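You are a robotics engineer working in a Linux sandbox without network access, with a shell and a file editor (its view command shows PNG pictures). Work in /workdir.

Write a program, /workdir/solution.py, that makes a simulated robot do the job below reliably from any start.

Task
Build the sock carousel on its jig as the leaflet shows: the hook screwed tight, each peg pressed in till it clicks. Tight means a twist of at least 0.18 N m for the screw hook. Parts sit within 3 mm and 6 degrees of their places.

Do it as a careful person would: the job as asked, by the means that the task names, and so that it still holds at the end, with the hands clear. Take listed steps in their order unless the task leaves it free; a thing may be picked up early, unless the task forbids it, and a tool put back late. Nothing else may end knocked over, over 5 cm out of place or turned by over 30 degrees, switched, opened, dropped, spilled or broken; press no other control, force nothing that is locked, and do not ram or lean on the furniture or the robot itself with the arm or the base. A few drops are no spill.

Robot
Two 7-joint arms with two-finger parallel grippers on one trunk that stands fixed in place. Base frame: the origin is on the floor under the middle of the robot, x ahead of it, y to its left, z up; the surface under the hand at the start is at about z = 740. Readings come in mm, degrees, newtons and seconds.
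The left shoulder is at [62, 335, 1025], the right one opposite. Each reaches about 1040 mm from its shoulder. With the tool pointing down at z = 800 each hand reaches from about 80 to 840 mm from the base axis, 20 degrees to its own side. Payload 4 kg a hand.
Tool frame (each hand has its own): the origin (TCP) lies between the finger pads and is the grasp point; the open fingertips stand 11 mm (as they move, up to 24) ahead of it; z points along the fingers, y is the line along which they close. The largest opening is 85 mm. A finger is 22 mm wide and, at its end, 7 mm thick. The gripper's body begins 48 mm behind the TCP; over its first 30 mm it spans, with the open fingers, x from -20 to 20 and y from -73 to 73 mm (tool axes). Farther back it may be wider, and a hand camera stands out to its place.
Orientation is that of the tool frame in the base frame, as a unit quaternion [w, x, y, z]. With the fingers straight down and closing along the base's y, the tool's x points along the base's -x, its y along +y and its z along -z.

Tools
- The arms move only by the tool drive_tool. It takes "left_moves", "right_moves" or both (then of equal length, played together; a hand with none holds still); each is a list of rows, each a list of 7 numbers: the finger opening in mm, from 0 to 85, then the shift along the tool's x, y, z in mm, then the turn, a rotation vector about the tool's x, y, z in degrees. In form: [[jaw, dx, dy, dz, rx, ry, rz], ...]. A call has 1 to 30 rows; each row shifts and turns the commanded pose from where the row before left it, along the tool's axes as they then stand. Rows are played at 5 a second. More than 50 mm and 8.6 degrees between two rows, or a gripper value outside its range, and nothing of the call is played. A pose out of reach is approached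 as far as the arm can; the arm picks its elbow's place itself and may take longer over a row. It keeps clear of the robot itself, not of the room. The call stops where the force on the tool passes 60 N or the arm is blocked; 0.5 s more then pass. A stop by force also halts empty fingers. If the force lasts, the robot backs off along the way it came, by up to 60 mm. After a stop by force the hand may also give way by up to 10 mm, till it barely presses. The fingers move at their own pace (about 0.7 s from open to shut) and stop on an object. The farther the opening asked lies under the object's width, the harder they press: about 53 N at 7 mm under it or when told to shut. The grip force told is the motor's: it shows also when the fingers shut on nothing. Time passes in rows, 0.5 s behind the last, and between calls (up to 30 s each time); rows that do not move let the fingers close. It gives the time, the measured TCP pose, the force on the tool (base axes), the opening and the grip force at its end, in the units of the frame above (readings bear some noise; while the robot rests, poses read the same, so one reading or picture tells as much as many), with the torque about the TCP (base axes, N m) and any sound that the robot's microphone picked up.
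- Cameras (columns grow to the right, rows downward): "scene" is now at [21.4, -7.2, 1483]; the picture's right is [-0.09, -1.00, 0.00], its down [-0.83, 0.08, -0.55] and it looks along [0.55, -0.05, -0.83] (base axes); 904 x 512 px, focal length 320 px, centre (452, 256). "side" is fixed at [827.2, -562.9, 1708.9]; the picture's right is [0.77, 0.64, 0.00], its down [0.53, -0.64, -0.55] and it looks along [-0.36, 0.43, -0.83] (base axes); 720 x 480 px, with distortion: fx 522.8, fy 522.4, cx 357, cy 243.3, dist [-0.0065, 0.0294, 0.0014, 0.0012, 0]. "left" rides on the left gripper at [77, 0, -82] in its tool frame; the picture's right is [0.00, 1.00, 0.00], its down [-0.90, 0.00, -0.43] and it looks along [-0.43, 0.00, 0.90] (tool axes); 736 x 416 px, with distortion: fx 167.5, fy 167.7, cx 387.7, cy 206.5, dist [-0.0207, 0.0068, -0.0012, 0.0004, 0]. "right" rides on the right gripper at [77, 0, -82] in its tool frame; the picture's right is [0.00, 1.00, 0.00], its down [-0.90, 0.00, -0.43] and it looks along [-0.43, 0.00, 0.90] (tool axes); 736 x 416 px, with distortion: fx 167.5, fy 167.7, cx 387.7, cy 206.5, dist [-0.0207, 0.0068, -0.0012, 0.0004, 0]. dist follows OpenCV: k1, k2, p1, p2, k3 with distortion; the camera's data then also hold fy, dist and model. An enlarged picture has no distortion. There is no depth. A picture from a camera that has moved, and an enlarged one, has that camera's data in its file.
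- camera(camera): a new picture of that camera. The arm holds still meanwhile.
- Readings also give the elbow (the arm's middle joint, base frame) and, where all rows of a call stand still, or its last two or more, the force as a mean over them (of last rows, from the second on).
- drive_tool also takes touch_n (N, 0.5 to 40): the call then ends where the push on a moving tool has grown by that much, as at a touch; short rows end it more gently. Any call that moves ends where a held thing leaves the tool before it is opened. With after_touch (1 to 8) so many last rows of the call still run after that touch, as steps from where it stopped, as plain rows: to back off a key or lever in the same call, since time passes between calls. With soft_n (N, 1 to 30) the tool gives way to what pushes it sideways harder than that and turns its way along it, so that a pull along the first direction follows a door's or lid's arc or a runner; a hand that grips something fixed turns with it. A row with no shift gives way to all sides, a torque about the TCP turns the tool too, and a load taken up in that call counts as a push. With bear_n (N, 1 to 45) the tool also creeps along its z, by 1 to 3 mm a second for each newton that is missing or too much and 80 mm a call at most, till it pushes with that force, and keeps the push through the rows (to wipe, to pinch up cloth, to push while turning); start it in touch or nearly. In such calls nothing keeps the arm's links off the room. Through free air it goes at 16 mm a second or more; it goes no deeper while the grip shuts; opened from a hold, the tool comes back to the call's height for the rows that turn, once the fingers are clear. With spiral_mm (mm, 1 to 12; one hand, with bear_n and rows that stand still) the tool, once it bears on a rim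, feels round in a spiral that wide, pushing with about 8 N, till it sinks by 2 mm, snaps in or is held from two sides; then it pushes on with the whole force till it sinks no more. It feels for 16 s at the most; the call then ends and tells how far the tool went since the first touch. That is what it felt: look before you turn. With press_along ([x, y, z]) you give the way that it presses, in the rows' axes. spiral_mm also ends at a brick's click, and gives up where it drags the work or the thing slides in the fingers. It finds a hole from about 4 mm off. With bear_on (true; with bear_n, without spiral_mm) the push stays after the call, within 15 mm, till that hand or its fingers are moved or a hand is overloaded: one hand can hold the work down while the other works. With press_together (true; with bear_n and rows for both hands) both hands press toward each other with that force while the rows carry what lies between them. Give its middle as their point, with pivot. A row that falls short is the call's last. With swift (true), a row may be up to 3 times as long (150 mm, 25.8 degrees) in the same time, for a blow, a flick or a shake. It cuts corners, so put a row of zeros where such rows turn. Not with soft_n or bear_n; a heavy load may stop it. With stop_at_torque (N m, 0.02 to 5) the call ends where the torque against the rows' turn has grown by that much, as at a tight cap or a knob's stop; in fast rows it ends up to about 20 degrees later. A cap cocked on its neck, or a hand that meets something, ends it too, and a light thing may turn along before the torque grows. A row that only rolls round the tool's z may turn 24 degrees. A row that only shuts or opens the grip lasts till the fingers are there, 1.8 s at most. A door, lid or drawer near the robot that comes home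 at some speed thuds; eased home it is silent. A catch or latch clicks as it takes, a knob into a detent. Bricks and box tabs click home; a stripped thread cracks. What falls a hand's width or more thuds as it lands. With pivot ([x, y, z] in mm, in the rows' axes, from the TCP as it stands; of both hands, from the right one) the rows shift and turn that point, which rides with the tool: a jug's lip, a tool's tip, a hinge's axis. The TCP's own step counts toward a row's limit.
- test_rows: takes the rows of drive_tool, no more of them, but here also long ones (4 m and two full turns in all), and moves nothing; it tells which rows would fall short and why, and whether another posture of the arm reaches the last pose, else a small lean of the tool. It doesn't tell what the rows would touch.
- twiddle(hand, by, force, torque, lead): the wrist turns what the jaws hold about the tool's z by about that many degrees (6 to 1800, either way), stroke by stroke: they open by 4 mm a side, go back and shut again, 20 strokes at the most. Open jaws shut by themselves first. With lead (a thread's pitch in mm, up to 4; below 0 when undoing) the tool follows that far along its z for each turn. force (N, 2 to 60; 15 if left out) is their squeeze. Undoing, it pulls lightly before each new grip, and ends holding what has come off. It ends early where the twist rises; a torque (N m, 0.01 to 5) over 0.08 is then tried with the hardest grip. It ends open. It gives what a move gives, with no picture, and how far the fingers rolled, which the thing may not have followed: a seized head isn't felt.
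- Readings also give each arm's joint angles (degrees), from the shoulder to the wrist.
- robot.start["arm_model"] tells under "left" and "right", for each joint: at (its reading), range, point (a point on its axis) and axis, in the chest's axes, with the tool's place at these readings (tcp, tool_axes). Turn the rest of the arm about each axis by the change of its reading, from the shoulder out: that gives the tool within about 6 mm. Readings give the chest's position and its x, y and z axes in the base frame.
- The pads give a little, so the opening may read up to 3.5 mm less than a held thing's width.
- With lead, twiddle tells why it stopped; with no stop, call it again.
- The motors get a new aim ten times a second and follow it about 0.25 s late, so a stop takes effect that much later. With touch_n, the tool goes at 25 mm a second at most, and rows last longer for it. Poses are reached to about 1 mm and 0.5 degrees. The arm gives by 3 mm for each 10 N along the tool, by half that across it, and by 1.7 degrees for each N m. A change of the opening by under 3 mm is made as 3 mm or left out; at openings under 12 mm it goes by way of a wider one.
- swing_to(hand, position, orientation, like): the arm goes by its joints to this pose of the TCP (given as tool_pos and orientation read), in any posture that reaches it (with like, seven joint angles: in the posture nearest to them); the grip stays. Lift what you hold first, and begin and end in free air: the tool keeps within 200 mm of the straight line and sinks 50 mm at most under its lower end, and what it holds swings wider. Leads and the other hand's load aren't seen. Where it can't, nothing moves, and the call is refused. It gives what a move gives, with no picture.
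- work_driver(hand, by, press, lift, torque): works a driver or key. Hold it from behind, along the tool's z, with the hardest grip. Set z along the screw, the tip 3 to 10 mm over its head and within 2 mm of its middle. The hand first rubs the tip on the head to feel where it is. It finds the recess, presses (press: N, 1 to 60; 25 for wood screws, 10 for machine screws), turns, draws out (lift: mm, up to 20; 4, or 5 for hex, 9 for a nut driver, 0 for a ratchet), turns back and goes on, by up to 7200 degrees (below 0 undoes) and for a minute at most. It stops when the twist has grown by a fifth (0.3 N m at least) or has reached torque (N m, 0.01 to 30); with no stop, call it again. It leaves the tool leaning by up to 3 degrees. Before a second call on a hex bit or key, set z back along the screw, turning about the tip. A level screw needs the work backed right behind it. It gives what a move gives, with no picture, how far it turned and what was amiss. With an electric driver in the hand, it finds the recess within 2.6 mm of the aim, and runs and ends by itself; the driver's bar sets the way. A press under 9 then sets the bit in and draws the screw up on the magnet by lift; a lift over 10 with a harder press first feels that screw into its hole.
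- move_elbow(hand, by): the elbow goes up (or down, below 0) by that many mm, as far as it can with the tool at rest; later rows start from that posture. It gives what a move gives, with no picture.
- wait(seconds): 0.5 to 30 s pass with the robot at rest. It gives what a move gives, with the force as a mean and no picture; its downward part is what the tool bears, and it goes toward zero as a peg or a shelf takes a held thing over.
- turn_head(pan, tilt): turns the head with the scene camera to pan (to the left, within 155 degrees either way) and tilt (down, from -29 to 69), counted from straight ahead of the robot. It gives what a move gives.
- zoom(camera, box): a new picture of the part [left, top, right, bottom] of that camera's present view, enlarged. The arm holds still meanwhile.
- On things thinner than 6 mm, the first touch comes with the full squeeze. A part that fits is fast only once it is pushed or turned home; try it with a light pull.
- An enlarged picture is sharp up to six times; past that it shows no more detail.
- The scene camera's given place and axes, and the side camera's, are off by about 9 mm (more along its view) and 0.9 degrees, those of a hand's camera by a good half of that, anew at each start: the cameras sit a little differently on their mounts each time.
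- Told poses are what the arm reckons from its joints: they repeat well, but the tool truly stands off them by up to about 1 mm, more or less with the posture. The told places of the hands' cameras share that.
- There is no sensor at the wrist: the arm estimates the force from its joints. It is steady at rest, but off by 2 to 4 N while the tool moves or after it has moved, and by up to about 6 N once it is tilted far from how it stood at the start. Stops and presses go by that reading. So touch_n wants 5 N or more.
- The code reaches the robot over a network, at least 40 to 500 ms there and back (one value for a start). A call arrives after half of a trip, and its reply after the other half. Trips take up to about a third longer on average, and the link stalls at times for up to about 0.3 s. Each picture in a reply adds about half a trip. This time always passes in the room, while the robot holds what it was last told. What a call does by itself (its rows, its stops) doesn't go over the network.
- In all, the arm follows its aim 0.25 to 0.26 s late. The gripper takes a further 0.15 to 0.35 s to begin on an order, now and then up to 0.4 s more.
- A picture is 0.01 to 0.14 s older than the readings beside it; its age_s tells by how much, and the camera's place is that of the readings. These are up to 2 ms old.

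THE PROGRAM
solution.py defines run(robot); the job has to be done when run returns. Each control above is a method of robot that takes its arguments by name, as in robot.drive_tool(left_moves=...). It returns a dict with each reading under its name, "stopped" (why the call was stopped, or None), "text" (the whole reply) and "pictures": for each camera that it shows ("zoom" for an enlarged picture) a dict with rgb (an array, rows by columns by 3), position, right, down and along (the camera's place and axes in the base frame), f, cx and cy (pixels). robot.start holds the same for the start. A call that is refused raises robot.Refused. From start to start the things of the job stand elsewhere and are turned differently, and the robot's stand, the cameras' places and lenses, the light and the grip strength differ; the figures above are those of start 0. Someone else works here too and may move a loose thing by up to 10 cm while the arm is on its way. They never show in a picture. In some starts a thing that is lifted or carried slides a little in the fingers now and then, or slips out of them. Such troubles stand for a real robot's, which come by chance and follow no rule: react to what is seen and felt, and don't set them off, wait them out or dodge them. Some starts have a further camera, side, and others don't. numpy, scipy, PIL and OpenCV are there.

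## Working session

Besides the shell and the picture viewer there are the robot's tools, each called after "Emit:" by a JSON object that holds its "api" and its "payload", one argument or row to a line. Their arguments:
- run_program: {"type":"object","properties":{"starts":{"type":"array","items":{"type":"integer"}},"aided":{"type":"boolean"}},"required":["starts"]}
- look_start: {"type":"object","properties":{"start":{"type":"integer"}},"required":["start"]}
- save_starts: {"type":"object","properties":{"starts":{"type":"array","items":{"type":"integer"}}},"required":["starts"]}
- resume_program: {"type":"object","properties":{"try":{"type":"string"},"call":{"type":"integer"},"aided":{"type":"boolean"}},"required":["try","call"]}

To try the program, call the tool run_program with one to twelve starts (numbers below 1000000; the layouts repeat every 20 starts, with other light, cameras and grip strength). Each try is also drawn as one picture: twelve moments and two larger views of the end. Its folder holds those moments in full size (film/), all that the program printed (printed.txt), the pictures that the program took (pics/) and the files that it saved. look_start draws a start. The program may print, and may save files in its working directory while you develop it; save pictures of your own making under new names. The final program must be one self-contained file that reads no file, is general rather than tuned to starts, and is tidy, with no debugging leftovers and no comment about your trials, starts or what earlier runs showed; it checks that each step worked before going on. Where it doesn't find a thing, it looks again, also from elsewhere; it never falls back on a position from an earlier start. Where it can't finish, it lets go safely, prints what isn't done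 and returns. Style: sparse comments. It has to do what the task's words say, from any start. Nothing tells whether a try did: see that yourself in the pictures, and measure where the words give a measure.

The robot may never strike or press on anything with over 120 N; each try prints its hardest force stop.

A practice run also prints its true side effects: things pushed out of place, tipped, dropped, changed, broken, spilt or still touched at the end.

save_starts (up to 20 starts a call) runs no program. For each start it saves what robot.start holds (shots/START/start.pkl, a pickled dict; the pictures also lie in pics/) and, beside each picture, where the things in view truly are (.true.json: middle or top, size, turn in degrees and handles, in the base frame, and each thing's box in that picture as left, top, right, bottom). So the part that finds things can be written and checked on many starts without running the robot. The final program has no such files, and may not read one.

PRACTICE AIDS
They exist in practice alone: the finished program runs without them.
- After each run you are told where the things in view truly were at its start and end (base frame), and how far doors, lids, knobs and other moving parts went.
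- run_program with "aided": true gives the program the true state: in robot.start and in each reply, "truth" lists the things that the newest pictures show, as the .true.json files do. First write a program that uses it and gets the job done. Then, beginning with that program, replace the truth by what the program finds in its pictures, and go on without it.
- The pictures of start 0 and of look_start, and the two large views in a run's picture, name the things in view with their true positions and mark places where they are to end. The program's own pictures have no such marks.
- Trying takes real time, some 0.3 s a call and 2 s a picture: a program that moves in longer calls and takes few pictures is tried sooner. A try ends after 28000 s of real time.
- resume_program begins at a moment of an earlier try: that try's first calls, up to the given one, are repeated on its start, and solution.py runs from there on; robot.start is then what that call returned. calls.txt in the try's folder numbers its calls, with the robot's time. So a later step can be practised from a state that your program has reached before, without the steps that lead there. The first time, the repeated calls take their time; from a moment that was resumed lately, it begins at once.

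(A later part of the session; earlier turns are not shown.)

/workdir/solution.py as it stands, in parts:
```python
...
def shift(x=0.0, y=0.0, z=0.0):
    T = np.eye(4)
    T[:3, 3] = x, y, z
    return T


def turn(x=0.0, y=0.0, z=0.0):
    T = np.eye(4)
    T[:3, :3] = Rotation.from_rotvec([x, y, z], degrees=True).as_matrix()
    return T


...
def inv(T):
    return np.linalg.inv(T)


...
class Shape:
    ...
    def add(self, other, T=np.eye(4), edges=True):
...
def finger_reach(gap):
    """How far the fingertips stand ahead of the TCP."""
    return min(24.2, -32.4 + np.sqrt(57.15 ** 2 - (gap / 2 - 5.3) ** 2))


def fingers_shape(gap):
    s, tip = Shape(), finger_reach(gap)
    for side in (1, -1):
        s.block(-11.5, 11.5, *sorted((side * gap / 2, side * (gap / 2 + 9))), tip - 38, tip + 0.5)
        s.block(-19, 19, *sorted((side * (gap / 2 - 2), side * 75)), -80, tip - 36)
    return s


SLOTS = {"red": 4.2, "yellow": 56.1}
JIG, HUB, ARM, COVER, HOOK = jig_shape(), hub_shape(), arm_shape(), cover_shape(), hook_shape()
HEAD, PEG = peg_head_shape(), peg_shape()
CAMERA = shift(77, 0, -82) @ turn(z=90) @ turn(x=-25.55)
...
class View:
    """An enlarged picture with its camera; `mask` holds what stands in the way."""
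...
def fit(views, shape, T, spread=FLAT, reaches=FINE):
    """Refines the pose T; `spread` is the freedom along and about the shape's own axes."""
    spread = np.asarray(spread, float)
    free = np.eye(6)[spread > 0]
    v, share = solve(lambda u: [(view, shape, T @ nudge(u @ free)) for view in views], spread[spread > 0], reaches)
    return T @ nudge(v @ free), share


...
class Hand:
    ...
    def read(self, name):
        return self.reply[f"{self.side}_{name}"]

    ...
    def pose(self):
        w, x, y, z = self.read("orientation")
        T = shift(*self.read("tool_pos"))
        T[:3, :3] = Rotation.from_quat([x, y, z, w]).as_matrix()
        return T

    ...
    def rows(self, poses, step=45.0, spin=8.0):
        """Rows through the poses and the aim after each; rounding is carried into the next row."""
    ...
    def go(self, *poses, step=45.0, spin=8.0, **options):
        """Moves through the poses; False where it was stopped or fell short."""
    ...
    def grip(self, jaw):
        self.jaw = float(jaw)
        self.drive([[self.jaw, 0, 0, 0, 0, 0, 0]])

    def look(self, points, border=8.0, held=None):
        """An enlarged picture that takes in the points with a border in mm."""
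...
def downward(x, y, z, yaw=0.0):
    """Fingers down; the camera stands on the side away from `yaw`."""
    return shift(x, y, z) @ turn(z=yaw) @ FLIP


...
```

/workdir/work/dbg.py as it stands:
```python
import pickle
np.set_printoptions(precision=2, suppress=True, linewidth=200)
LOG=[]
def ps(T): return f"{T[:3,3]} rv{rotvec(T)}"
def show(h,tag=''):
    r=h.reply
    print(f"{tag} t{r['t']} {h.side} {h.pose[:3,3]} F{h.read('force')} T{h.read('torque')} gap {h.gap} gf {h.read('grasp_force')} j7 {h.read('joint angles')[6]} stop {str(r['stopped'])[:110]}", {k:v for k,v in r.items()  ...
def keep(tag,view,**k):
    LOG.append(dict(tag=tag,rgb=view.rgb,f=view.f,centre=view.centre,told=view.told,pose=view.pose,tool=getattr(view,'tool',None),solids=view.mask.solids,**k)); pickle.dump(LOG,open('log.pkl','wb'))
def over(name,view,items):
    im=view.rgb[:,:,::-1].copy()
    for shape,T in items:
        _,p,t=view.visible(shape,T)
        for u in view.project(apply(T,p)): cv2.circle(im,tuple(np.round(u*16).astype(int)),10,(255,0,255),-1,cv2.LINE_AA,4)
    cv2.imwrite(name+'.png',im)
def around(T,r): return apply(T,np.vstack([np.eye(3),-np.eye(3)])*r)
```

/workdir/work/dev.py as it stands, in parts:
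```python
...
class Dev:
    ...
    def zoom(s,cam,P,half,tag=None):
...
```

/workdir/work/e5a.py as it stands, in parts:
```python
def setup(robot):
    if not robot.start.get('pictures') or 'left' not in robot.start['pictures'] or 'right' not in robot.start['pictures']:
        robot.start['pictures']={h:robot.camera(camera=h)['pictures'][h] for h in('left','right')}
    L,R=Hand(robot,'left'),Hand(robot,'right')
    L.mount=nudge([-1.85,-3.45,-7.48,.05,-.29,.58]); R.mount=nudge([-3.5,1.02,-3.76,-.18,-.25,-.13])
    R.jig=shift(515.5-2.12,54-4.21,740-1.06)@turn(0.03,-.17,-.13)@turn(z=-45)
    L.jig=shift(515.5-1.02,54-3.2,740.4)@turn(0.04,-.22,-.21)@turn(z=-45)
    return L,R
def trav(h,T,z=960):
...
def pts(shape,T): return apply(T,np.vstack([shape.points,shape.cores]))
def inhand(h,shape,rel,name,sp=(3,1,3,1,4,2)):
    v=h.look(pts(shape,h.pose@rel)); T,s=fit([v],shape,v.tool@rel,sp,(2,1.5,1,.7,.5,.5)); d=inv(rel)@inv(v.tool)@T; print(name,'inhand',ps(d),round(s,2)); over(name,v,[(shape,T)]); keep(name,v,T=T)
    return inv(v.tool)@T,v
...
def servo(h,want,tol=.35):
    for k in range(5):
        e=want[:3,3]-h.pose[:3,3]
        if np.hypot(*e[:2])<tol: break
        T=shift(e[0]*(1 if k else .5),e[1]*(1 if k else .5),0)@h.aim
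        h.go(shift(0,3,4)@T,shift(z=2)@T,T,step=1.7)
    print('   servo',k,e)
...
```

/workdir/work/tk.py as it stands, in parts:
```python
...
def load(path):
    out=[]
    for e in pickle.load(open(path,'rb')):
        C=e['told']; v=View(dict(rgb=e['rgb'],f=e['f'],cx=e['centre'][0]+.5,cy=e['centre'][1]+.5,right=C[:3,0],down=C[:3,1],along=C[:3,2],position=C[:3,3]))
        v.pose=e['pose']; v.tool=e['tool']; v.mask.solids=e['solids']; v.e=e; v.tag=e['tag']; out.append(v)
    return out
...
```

View /workdir/work/m0.png

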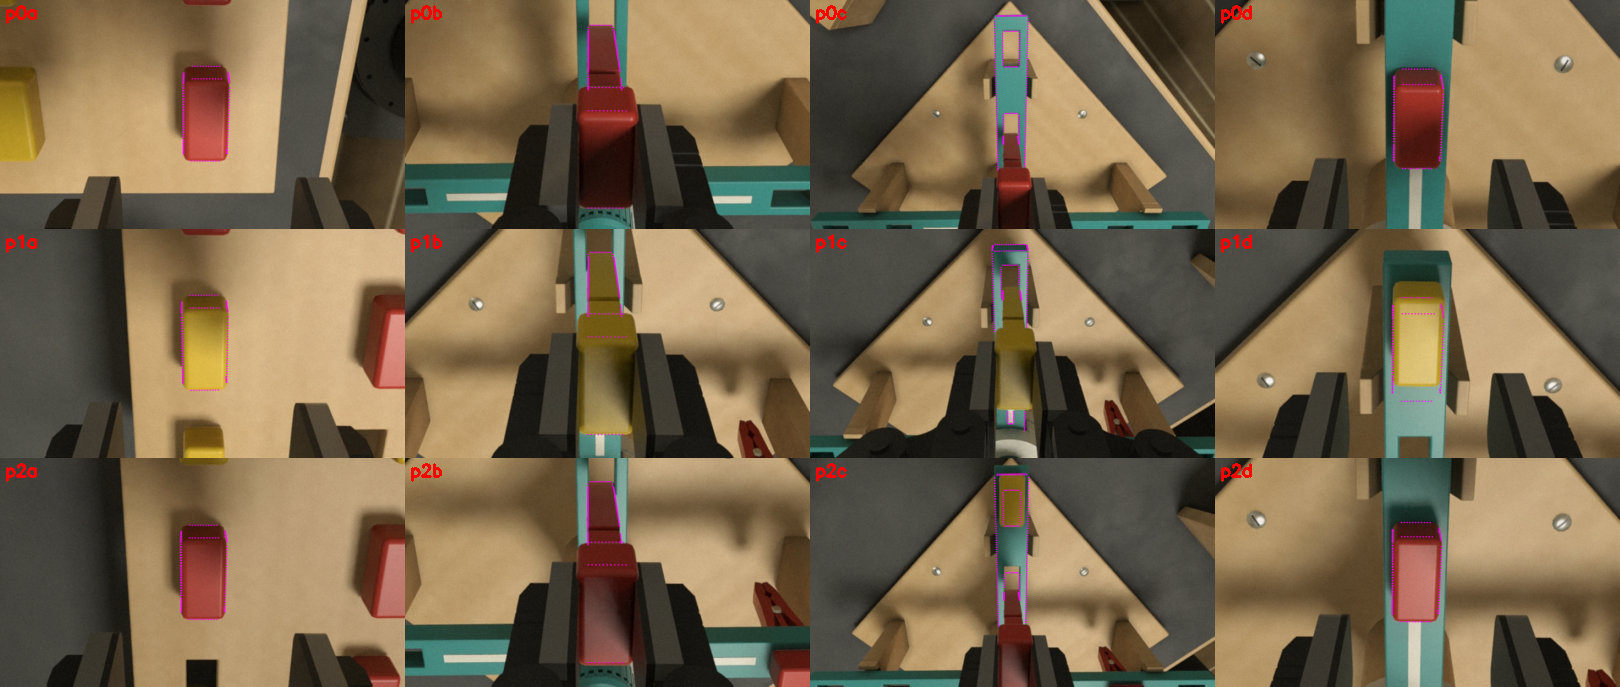

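```bash
cd /workdir && tail -2 runs/018_start0/calls.txt; cat > work/e9.py <<'E'
KN=set()
def extra(r):
    out={k:v for k,v in r.items() if k not in ('t','text','pictures','truth','stopped') and not k.startswith(('left','right','chest','head'))}
    return out
def tr(robot):
    r=robot.zoom(camera='side',box=[355,135,500,260])
    print('      truth',[(t['name'][:8],t['centre'],t['tilt']) for t in r['truth'] if t['centre'][1]>-150 and ('peg' in t['name'] or 'hub' in t['name'])])
def both(L,R,A,B,step=2,**o):
    ra,aa=L.rows([A],step); rb,ab=R.rows([B],step); n=max(len(ra),len(rb))
    ra+=[[L.jaw]+[0]*6]*(n+2-len(ra)); rb+=[[R.jaw]+[0]*6]*(n+2-len(rb))
    L.reply=R.reply=L.robot.drive_tool(left_moves=ra,right_moves=rb,**o); L.aim=aa[-1]; R.aim=ab[-1]
def run(robot):
    L,R=setup(robot)
    T=shift(470,-179.5,810)@turn(z=-87); n=0; k=2; c='yellow'
    R.jaw=40; G=downward(0,0,3+finger_reach(14),0); trav(R,shift(z=50)@T@G,1000)
    v=R.look(pts(HEAD,T)); T,s=fit([v],HEAD,T,(10,10,2,0,0,10),(4,3,2,1.5,1,.7,.5)); print('peg',ps(T),s)
    R.go(T@G,step=8,touch_n=8); R.grip(0); R.go(shift(z=90)@R.aim,step=15)
    rel=inv(G); goal=R.jig@turn(z=90*k)@shift(86.1+SLOTS[c],0,94.4)
    trav(R,shift(z=75)@goal@G,1020); show(R)
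    rel,v=inhand(R,PEG,rel,f'p{n}b')
    A=R.jig@turn(z=90*k)@shift(86.1,0,82.4)
    v=R.look(pts(ARM,A)); v.mask.add(PEG,v.tool@rel,edges=False).add(COVER,R.jig@shift(z=94.6),edges=False); A2,s=fit([v],ARM,A,(3,3,0,0,0,2),(3,2,1.5,1,.7,.5)); print('arm',ps(inv(A)@A2),s); over(f'p{n}c',v,[(ARM,A2),(PEG,v.tool@rel)])
    goal=A2@shift(SLOTS[c],0,12); D=goal@inv(v.tool@rel); want=D@R.pose
    R.go(shift(z=62)@D@R.aim,step=4); servo(R,shift(z=62)@want)
    R.go(shift(z=-62.5)@R.aim,step=2.2,touch_n=6); print('miss',R.pose[:3,3]-want[:3,3]); show(R)
    R.grip(34); R.go(shift(z=100)@R.aim,step=15); R.jaw=0; L.jaw=0
    PR=R.jig@shift(142.2,0,94.4+14+.9); PL=L.jig@turn(z=180)@shift(142.2,0,94.4+14+.9)
    GR=PR@downward(0,0,24.2,180); GL=PL@downward(0,0,24.2,180)
    trav(R,shift(z=8)@GR,1000); trav(L,shift(z=8)@GL,1000); show(L); show(R); tr(robot)
    both(L,R,shift(z=-6)@GL,shift(z=-6)@GR); show(L); show(R); print(L.pose[:3,3]-GL[:3,3],R.pose[:3,3]-GR[:3,3]); tr(robot)
    for h,G in ((R,GR),(L,GL)):
        a=h.aim
        for j in range(12):
            h.go(shift(z=-3)@h.aim,shift(z=-3)@h.aim); print('   ',h.pose[:3,3]-G[:3,3],h.read('force'),h.reply['left_force'],extra(h.reply))
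            if extra(h.reply): print(h.reply['text'][-300:])
            if h.read('force')[2]>47: break
        tr(robot); h.go(a,step=5)
    both(L,R,shift(z=30)@GL,shift(z=30)@GR,5); tr(robot)
E
cat src/[a-y]_*.py work/dbg.py work/e5a.py work/e9.py > solution.py
```

```text
270 557.3 s drive_tool
271 557.5 s zoom
```

Emit:
{"api": "resume_program", "payload": {
  "try": "runs/018_start0",
  "call": 271,
  "aided": true
}}

```text
start 0: the program ran to its end; ended at 638 s after 44 calls; force stops 0; side effects: none; picture: runs/019_start0/film.png
truly, at the start (base frame, mm): carousel hub middle [621.0, -120.0, 763.0], turned 48.0 degrees; carousel arm middle [403.0, 220.0, 746.0], turned 57.0 degrees; carousel arm middle [657.0, 194.0, 746.0], turned -67.0 degrees; carousel arm middle [517.0, 270.0, 746.0], turned -108.0 degrees; carousel arm middle [725.0, 437.0, 746.0], turned -78.0 degrees; hub cover middle [487.0, -458.0, 745.0], turned 24.0 degrees; red hanging peg middle [410.0, -183.0, 787.0], turned -87.0 degrees; yellow hanging peg middle [473.0, -229.0, 787.0], turned -87.0 degrees; red hanging peg middle [475.0, -279.0, 787.0], turned -87.0 degrees; yellow hanging peg middle [419.0, -333.0, 787.0], turned -87.0 degrees; red hanging peg middle [413.0, -233.0, 787.0], turned -87.0 degrees; yellow hanging peg middle [470.0, -179.0, 787.0], turned -87.0 degrees; red hanging peg middle [416.0, -283.0, 787.0], turned -87.0 degrees; yellow hanging peg middle [478.0, -329.0, 787.0], turned -87.0 degrees; screw hook middle [581.0, -246.0, 751.0], turned 168.0 degrees; peg rest middle [444.0, -256.0, 775.0], turned -87.0 degrees
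truly, at the end (base frame, mm): carousel hub middle [513.0, 50.0, 833.0], turned 42.0 degrees; carousel arm middle [574.0, -11.0, 828.0], turned -44.0 degrees; carousel arm middle [573.0, 111.0, 828.0], turned 46.0 degrees; carousel arm middle [453.0, 111.0, 828.0], turned 135.0 degrees; carousel arm middle [452.0, -11.0, 828.0], turned -134.0 degrees; hub cover middle [513.0, 50.0, 839.0], turned 21.0 degrees; red hanging peg middle [449.0, -14.0, 811.0], turned -134.0 degrees; yellow hanging peg middle [614.0, -50.0, 811.0], turned -43.0 degrees; red hanging peg middle [577.0, -14.0, 811.0], turned -45.0 degrees; yellow hanging peg middle [419.0, -333.0, 787.0], turned -87.0 degrees; red hanging peg middle [413.0, -233.0, 787.0], turned -87.0 degrees; yellow hanging peg middle [414.0, 151.0, 811.0], turned 136.0 degrees; red hanging peg middle [416.0, -283.0, 787.0], turned -87.0 degrees; yellow hanging peg middle [478.0, -329.0, 787.0], turned -87.0 degrees; screw hook middle [514.0, 50.0, 885.0], turned 23.0 degrees; carousel leaflet middle [850.0, 60.0, 873.0], turned -79.0 degrees
15.0, -50.0, 812.0], 0), ('red hang', [577.0, -14.0, 811.0], 0), ('yellow h', [413.0, 150.0, 812.0], 0)]
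    [1.09 1.16 0.02] [-0.6, -0.3, 14.5] [1.2, -0.3, 10.2] {}
    [ 1.39  1.36 -0.08] [-1.9, -1.0, 18.7] [1.4, -0.3, 10.0] {}
    [ 1.59  1.46 -0.08] [-3.2, -2.0, 23.0] [1.5, -0.4, 9.8] {}
    [ 1.79  1.46 -0.18] [-4.5, -1.6, 27.1] [1.6, -0.4, 9.6] {}
    [ 1.89  1.66 -0.38] [-6.3, -3.5, 31.3] [1.8, -0.4, 9.4] {}
    [ 1.49  1.06 -1.18] [-7.6, -4.0, 34.3] [1.9, -0.6, 9.2] {'heard': 'snap'}
4.2, 54.1, -29.6, 59.4, 24.8, 71.5, -85.7]
right_elbow: [390.0, -253.1, 1274.0]
right joints allow a turn about the tool's z of: [120.0, -280.0]
chest position: [-0.9, -0.0, 1024.5]
chest axes: [[1.0, 0.0, 0.0011], [0.0, 1.0, 0.0001], [-0.0011, -0.0001, 1.0]]
head pan, tilt: [-5.3, 56.4]
heard: snap
    [ 1.59  1.06 -1.28] [-9.1, -5.2, 38.4] [1.9, -1.1, 9.5] {}
    [ 1.59  1.06 -1.28] [-10.4, -6.0, 42.9] [2.1, -1.0, 9.3] {}
    [ 1.69  1.06 -1.38] [-11.7, -6.8, 47.0] [2.3, -1.1, 9.2] {}
    [ 1.69  0.96 -1.38] [-13.2, -7.6, 51.2] [2.4, -1.1, 9.0] {}
      truth [('carousel', [513.0, 50.0, 834.0], 0), ('hub cove', [513.0, 50.0, 840.0], 0), ('red hang', [449.0, -14.0, 813.0], 0), ('yellow h', [615.0, -49.0, 811.0], 1), ('red hang', [577.0, -14.0, 811.0], 1), ('yellow h', [413.0, 150.0, 812.0], 0)]
    [-1.79 -0.23 -1.58] [-0.1, 0.6, 15.6] [-0.1, 0.6, 15.6] {'heard': 'snap'}
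angles: [14.5, 54.1, -29.0, 59.0, 24.2, 71.9, -85.5]
right_elbow: [390.0, -251.2, 1273.9]
left joints allow a turn about the tool's z of: [360.0, -80.0]
chest position: [-0.5, 0.1, 1024.9]
chest axes: [[1.0, 0.0, 0.0005], [0.0, 1.0, 0.0], [-0.0005, 0.0, 1.0]]
head pan, tilt: [-5.3, 56.4]
heard: snap
    [-1.69 -0.23 -1.68] [-1.5, 1.4, 21.9] [-1.5, 1.4, 21.9] {}
    [-1.59 -0.23 -1.68] [-3.0, 2.4, 28.4] [-3.0, 2.4, 28.4] {}
    [-1.49 -0.23 -1.78] [-4.6, 3.2, 34.8] [-4.6, 3.2, 34.8] {}
    [-1.29 -0.33 -1.78] [-6.3, 4.1, 41.4] [-6.3, 4.1, 41.4] {}
    [-1.29 -0.13 -1.88] [-7.1, 3.4, 47.5] [-7.1, 3.4, 47.5] {}
      truth [('carousel', [513.0, 50.0, 834.0], 0), ('hub cove', [513.0, 49.0, 840.0], 0), ('red hang', [450.0, -14.0, 812.0], 0), ('yellow h', [615.0, -50.0, 811.0], 0), ('red hang', [577.0, -14.0, 811.0], 1), ('yellow h', [414.0, 150.0, 811.0], 0)]
      truth [('carousel', [513.0, 50.0, 833.0], 0), ('hub cove', [513.0, 50.0, 839.0], 0), ('red hang', [449.0, -14.0, 811.0], 0), ('yellow h', [614.0, -50.0, 811.0], 0), ('red hang', [577.0, -14.0, 811.0], 0), ('yellow h', [414.0, 151.0, 811.0], 0)]
```

```bash
cd /workdir && cat runs/019_start0/printed.txt | cut -c1-330 | head -90
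```

```text
peg [ 469.71 -179.43  809.08] rv[  0.     0.   -86.81] 0.9256756756756757
 t576.2 right [413.8 150.4 935.5] F[0.0, -0.1, 0.4] T[0.08, 0.22, -0.02] gap 14.0 gf 53.1 j7 -112.3 stop None {}
p0b inhand [ 0.   -0.05 -1.79] rv[ 0.29 -2.76 -1.  ] 0.81
arm [-0.66  0.11  0.  ] rv[-0.   -0.    0.75] 0.9367469879518072
   servo 2 [-0.13 -0.16 -0.53]
miss [-0.17  0.56 -0.07]
 t590.0 right [411.4 151.5 862.9] F[1.6, 0.4, 0.9] T[0.0, 0.24, 0.23] gap 14.0 gf 52.5 j7 -115.2 stop None {}
 t608.4 left [411.8 151.3 881.4] F[-0.2, 0.8, -1.9] T[-0.13, 0.03, 0.08] gap 0.0 gf 42.2 j7 -166.2 stop None {}
 t597.1 right [613.7 -51.  880.1] F[0.9, 0.1, 1.5] T[0.18, 0.28, 0.03] gap 0.0 gf 42.3 j7 -85.7 stop None {}
      truth [('carousel', [513.0, 50.0, 833.0], 0), ('hub cove', [513.0, 50.0, 839.0], 0), ('red hang', [449.0, -13.0, 811.0], 0), ('yellow h', [614.0, -51.0, 812.0], 0), ('red hang', [577.0, -14.0, 811.0], 0), ('yellow h', [413.0, 151.0, 812.0], 0)]
 t611.5 left [412.1 151.3 873. ] F[1.1, -0.2, 10.3] T[0.25, 0.47, 0.17] gap 0.0 gf 43.2 j7 -163.1 stop None {}
 t611.5 right [614.2 -50.2 872.8] F[-0.6, -0.3, 10.7] T[-0.01, 0.34, 0.08] gap 0.0 gf 42.8 j7 -85.8 stop None {}
[-1.69 -0.33 -0.58] [0.89 0.86 0.12]
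      truth [('carousel', [513.0, 50.0, 833.0], 0), ('hub cove', [513.0, 50.0, 839.0], 0), ('red hang', [449.0, -13.0, 811.0], 0), ('yellow h', [615.0, -50.0, 812.0], 0), ('red hang', [577.0, -14.0, 811.0], 0), ('yellow h', [413.0, 150.0, 812.0], 0)]
    [1.09 1.16 0.02] [-0.6, -0.3, 14.5] [1.2, -0.3, 10.2] {}
    [ 1.39  1.36 -0.08] [-1.9, -1.0, 18.7] [1.4, -0.3, 10.0] {}
    [ 1.59  1.46 -0.08] [-3.2, -2.0, 23.0] [1.5, -0.4, 9.8] {}
    [ 1.79  1.46 -0.18] [-4.5, -1.6, 27.1] [1.6, -0.4, 9.6] {}
    [ 1.89  1.66 -0.38] [-6.3, -3.5, 31.3] [1.8, -0.4, 9.4] {}
    [ 1.49  1.06 -1.18] [-7.6, -4.0, 34.3] [1.9, -0.6, 9.2] {'heard': 'snap'}
4.2, 54.1, -29.6, 59.4, 24.8, 71.5, -85.7]
right_elbow: [390.0, -253.1, 1274.0]
right joints allow a turn about the tool's z of: [120.0, -280.0]
chest position: [-0.9, -0.0, 1024.5]
chest axes: [[1.0, 0.0, 0.0011], [0.0, 1.0, 0.0001], [-0.0011, -0.0001, 1.0]]
head pan, tilt: [-5.3, 56.4]
heard: snap
    [ 1.59  1.06 -1.28] [-9.1, -5.2, 38.4] [1.9, -1.1, 9.5] {}
    [ 1.59  1.06 -1.28] [-10.4, -6.0, 42.9] [2.1, -1.0, 9.3] {}
    [ 1.69  1.06 -1.38] [-11.7, -6.8, 47.0] [2.3, -1.1, 9.2] {}
    [ 1.69  0.96 -1.38] [-13.2, -7.6, 51.2] [2.4, -1.1, 9.0] {}
      truth [('carousel', [513.0, 50.0, 834.0], 0), ('hub cove', [513.0, 50.0, 840.0], 0), ('red hang', [449.0, -14.0, 813.0], 0), ('yellow h', [615.0, -49.0, 811.0], 1), ('red hang', [577.0, -14.0, 811.0], 1), ('yellow h', [413.0, 150.0, 812.0], 0)]
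    [-1.79 -0.23 -1.58] [-0.1, 0.6, 15.6] [-0.1, 0.6, 15.6] {'heard': 'snap'}
angles: [14.5, 54.1, -29.0, 59.0, 24.2, 71.9, -85.5]
right_elbow: [390.0, -251.2, 1273.9]
left joints allow a turn about the tool's z of: [360.0, -80.0]
chest position: [-0.5, 0.1, 1024.9]
chest axes: [[1.0, 0.0, 0.0005], [0.0, 1.0, 0.0], [-0.0005, 0.0, 1.0]]
head pan, tilt: [-5.3, 56.4]
heard: snap
    [-1.69 -0.23 -1.68] [-1.5, 1.4, 21.9] [-1.5, 1.4, 21.9] {}
    [-1.59 -0.23 -1.68] [-3.0, 2.4, 28.4] [-3.0, 2.4, 28.4] {}
    [-1.49 -0.23 -1.78] [-4.6, 3.2, 34.8] [-4.6, 3.2, 34.8] {}
    [-1.29 -0.33 -1.78] [-6.3, 4.1, 41.4] [-6.3, 4.1, 41.4] {}
    [-1.29 -0.13 -1.88] [-7.1, 3.4, 47.5] [-7.1, 3.4, 47.5] {}
      truth [('carousel', [513.0, 50.0, 834.0], 0), ('hub cove', [513.0, 49.0, 840.0], 0), ('red hang', [450.0, -14.0, 812.0], 0), ('yellow h', [615.0, -50.0, 811.0], 0), ('red hang', [577.0, -14.0, 811.0], 1), ('yellow h', [414.0, 150.0, 811.0], 0)]
      truth [('carousel', [513.0, 50.0, 833.0], 0), ('hub cove', [513.0, 50.0, 839.0], 0), ('red hang', [449.0, -14.0, 811.0], 0), ('yellow h', [614.0, -50.0, 811.0], 0), ('red hang', [577.0, -14.0, 811.0], 0), ('yellow h', [414.0, 151.0, 811.0], 0)]
```

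```bash
cd /workdir && python - <<'E'
import pickle,numpy as np
for s in range(20):
    d=pickle.load(open(f'shots/{s}/start.pkl','rb'))
    print(s,d['left_tool_pos'],d['left_orientation'],d['left_joint angles'][6],'|',d['right_tool_pos'],d['right_joint angles'][6],d['head pan, tilt'],list(d['pictures']))
am=d['arm_model']
for k,v in am.items():
    print(k,v)
E
```

```text
0 [540.3, 61.7, 1085.3] [0.001, -0.001, 1.0, 0.0] 143.8 | [437.2, -322.7, 1048.7] 138.0 [-5.3, 56.4] ['scene', 'right', 'left', 'side']
1 [447.1, 106.7, 1114.1] [0.0, 0.0, 1.0, 0.0] 142.5 | [469.9, -385.0, 1071.9] -153.9 [-4.6, 57.3] ['scene', 'right', 'left', 'side']
2 [543.7, -1.9, 1066.8] [0.0, -0.001, 1.0, 0.0] 142.5 | [411.4, -473.2, 1107.6] -145.9 [-5.9, 63.7] ['scene', 'right', 'left', 'side']
3 [447.2, 107.1, 1054.8] [0.0, 0.0, 1.0, 0.0] 142.2 | [477.4, -260.6, 1034.8] 140.8 [-1.9, 60.3] ['scene', 'right', 'left', 'side']
4 [534.3, 102.8, 1018.0] [0.0, -0.001, 1.0, 0.0] 141.9 | [427.0, -337.4, 1092.9] 138.7 [-10.7, 60.1] ['scene', 'right', 'left', 'side']
5 [424.1, 177.3, 1072.5] [0.0, 0.0, 1.0, 0.0] 149.9 | [412.0, -204.3, 1099.3] 143.8 [16.9, 62.0] ['scene', 'right', 'left', 'side']
6 [518.1, 161.8, 1033.1] [0.0, 0.0, 1.0, 0.0] 143.8 | [501.0, -377.1, 1038.2] -154.0 [17.4, 65.7] ['scene', 'right', 'left', 'side']
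7 [526.5, 133.8, 1027.9] [0.0, 0.0, 1.0, 0.0] 140.8 | [464.7, -281.7, 1064.9] 141.1 [15.4, 68.1] ['scene', 'right', 'left', 'side']
8 [542.6, 24.1, 1093.1] [0.0, -0.001, 1.0, 0.0] 145.2 | [546.9, -546.7, 1031.1] -138.8 [-9.0, 61.2] ['scene', 'right', 'left', 'side']
9 [541.1, 46.0, 1087.8] [-0.001, 0.0, 1.0, 0.0] 142.5 | [534.5, -426.5, 1033.5] -139.3 [-2.4, 57.0] ['scene', 'right', 'left', 'side']
10 [451.9, 84.2, 1118.8] [0.0, 0.0, 1.0, -0.001] 142.3 | [518.5, -481.4, 1041.3] -141.5 [10.5, 60.8] ['scene', 'right', 'left', 'side']
11 [442.7, 123.6, 1114.7] [0.0, 0.0, 1.0, 0.0] 145.0 | [448.1, -307.7, 1116.9] 150.3 [-13.5, 62.9] ['scene', 'right', 'left', 'side']
12 [418.1, 190.8, 1099.4] [0.0, 0.0, 1.0, 0.0] 151.2 | [520.4, -155.7, 1017.3] 144.5 [2.8, 61.3] ['scene', 'right', 'left', 'side']
13 [538.4, 72.5, 1054.9] [0.0, -0.001, 1.0, -0.001] 140.8 | [453.6, -396.4, 1087.3] -153.7 [-9.1, 57.3] ['scene', 'right', 'left', 'side']
14 [435.5, 147.6, 1110.5] [0.0, -0.001, 1.0, 0.0] 147.1 | [467.4, -277.5, 1091.9] 139.8 [6.9, 56.1] ['scene', 'right', 'left', 'side']
15 [445.5, 114.1, 1096.7] [0.0, 0.0, 1.0, 0.0] 141.5 | [433.3, -327.9, 1116.0] 144.3 [-3.4, 58.9] ['scene', 'right', 'left', 'side']
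16 [543.1, 15.3, 1078.9] [0.0, 0.0, 1.0, -0.001] 144.4 | [431.7, -331.4, 1073.4] 136.9 [0.5, 54.9] ['scene', 'right', 'left', 'side']
17 [376.5, -1.9, 1016.1] [0.001, 0.0, 1.0, -0.001] 133.0 | [484.1, -428.5, 1079.2] -141.2 [-0.4, 62.8] ['scene', 'right', 'left', 'side']
18 [373.2, 47.5, 1052.9] [0.0, 0.001, 1.0, 0.0] 132.2 | [477.7, -259.2, 1053.7] 139.7 [4.8, 51.8] ['scene', 'right', 'left', 'side']
19 [541.1, -47.8, 1065.0] [0.0, 0.0, 1.0, 0.0] 143.0 | [419.0, -503.2, 1124.7] -142.2 [-0.1, 56.3] ['scene', 'right', 'left', 'side']
left {'at': [39.08, 45.98, 3.68, 33.45, -2.68, 100.62, 142.97], 'range': [[-175.0, 175.0], [-126.0, 126.0], [-175.0, 175.0], [2.0, 145.0], [-175.0, 175.0], [-117.0, 117.0], [-175.0, 175.0]], 'point': [[60.0, 330.0, -128.4], [63.4, 334.2, 0.0], [184.8, 243.7, 146.2], [298.5, 143.3, 292.1], [458.2, 14.8, 330.2], [541.3, -48.0, 349.8], [541.2, -48.1, 182.3]], 'axis': [[0.0, 0.0, -1.0], [0.6304, 0.7762, 0.0], [0.5582, -0.4533, 0.6949], [0.5945, 0.8028, 0.0461], [0.7847, -0.5918, 0.1844], [0.6021, 0.7984, 0.0002], [0.0002, 0.0001, -1.0]], 'slides': [False, False, False, False, False, False, False], 'tcp': [541.2, -48.1, 40.3], 'tool_axes': [[-1.0, -0.0002, -0.0002], [-0.0002, 1.0, 0.0001], [0.0002, 0.0001, -1.0]]}
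right {'at': [11.93, 14.11, 50.64, 80.26, -10.67, 90.64, -142.24], 'range': [[-175.0, 175.0], [-126.0, 126.0], [-175.0, 175.0], [2.0, 145.0], [-175.0, 175.0], [-117.0, 117.0], [-175.0, 175.0]], 'point': [[60.0, -330.0, -128.4], [61.1, -335.3, 0.0], [112.6, -330.9, 204.0], [166.6, -315.4, 406.9], [335.3, -437.9, 408.1], [419.2, -502.6, 409.4], [419.1, -503.0, 241.9]], 'axis': [[0.0, 0.0, 1.0], [-0.2067, 0.9784, 0.0], [-0.2385, -0.0504, -0.9698], [0.6026, 0.7755, -0.1884], [-0.791, 0.6117, -0.0118], [0.6118, 0.791, -0.0033], [0.0015, 0.003, 1.0]], 'slides': [False, False, False, False, False, False, False], 'tcp': [418.8, -503.4, 99.9], 'tool_axes': [[-1.0, -0.0006, 0.0015], [-0.0006, 1.0, -0.003], [-0.0015, -0.003, -1.0]]}
```

```bash
cd /workdir && cat > work/s1.py <<'E'
def run(robot):
    L,R=Hand(robot,'left'),Hand(robot,'right')
    for h in (L,R):
        s=1 if h is L else -1
        j=h.read('joint angles')[6]
        h.yaw=90*s*np.sign(j)
        a=h.aim[:3,3]
        h.go(downward(a[0],a[1],max(a[2],1080),0),downward(480,380*s,1080,h.yaw))
    for h in (L,R):
        s=1 if h is L else -1
        for x,y in ((480,380),(480,80),(620,250),(320,250),(400,400)):
            ok=h.go(downward(x,y*s,1080,h.yaw))
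            if not ok: show(h,'short')
            if x==400: continue
            r=robot.zoom(camera=h.side,box=[388-221,0,388+221,250]); v=View(r['pictures']['zoom']); v.tool=v.told@inv(CAMERA); v.mask.add(fingers_shape(85),v.tool)
            keep(h.side,v,truth=r['truth'])
E
cat src/[a-y]_*.py work/dbg.py work/s1.py > solution.py
```

```text
(no output)
```

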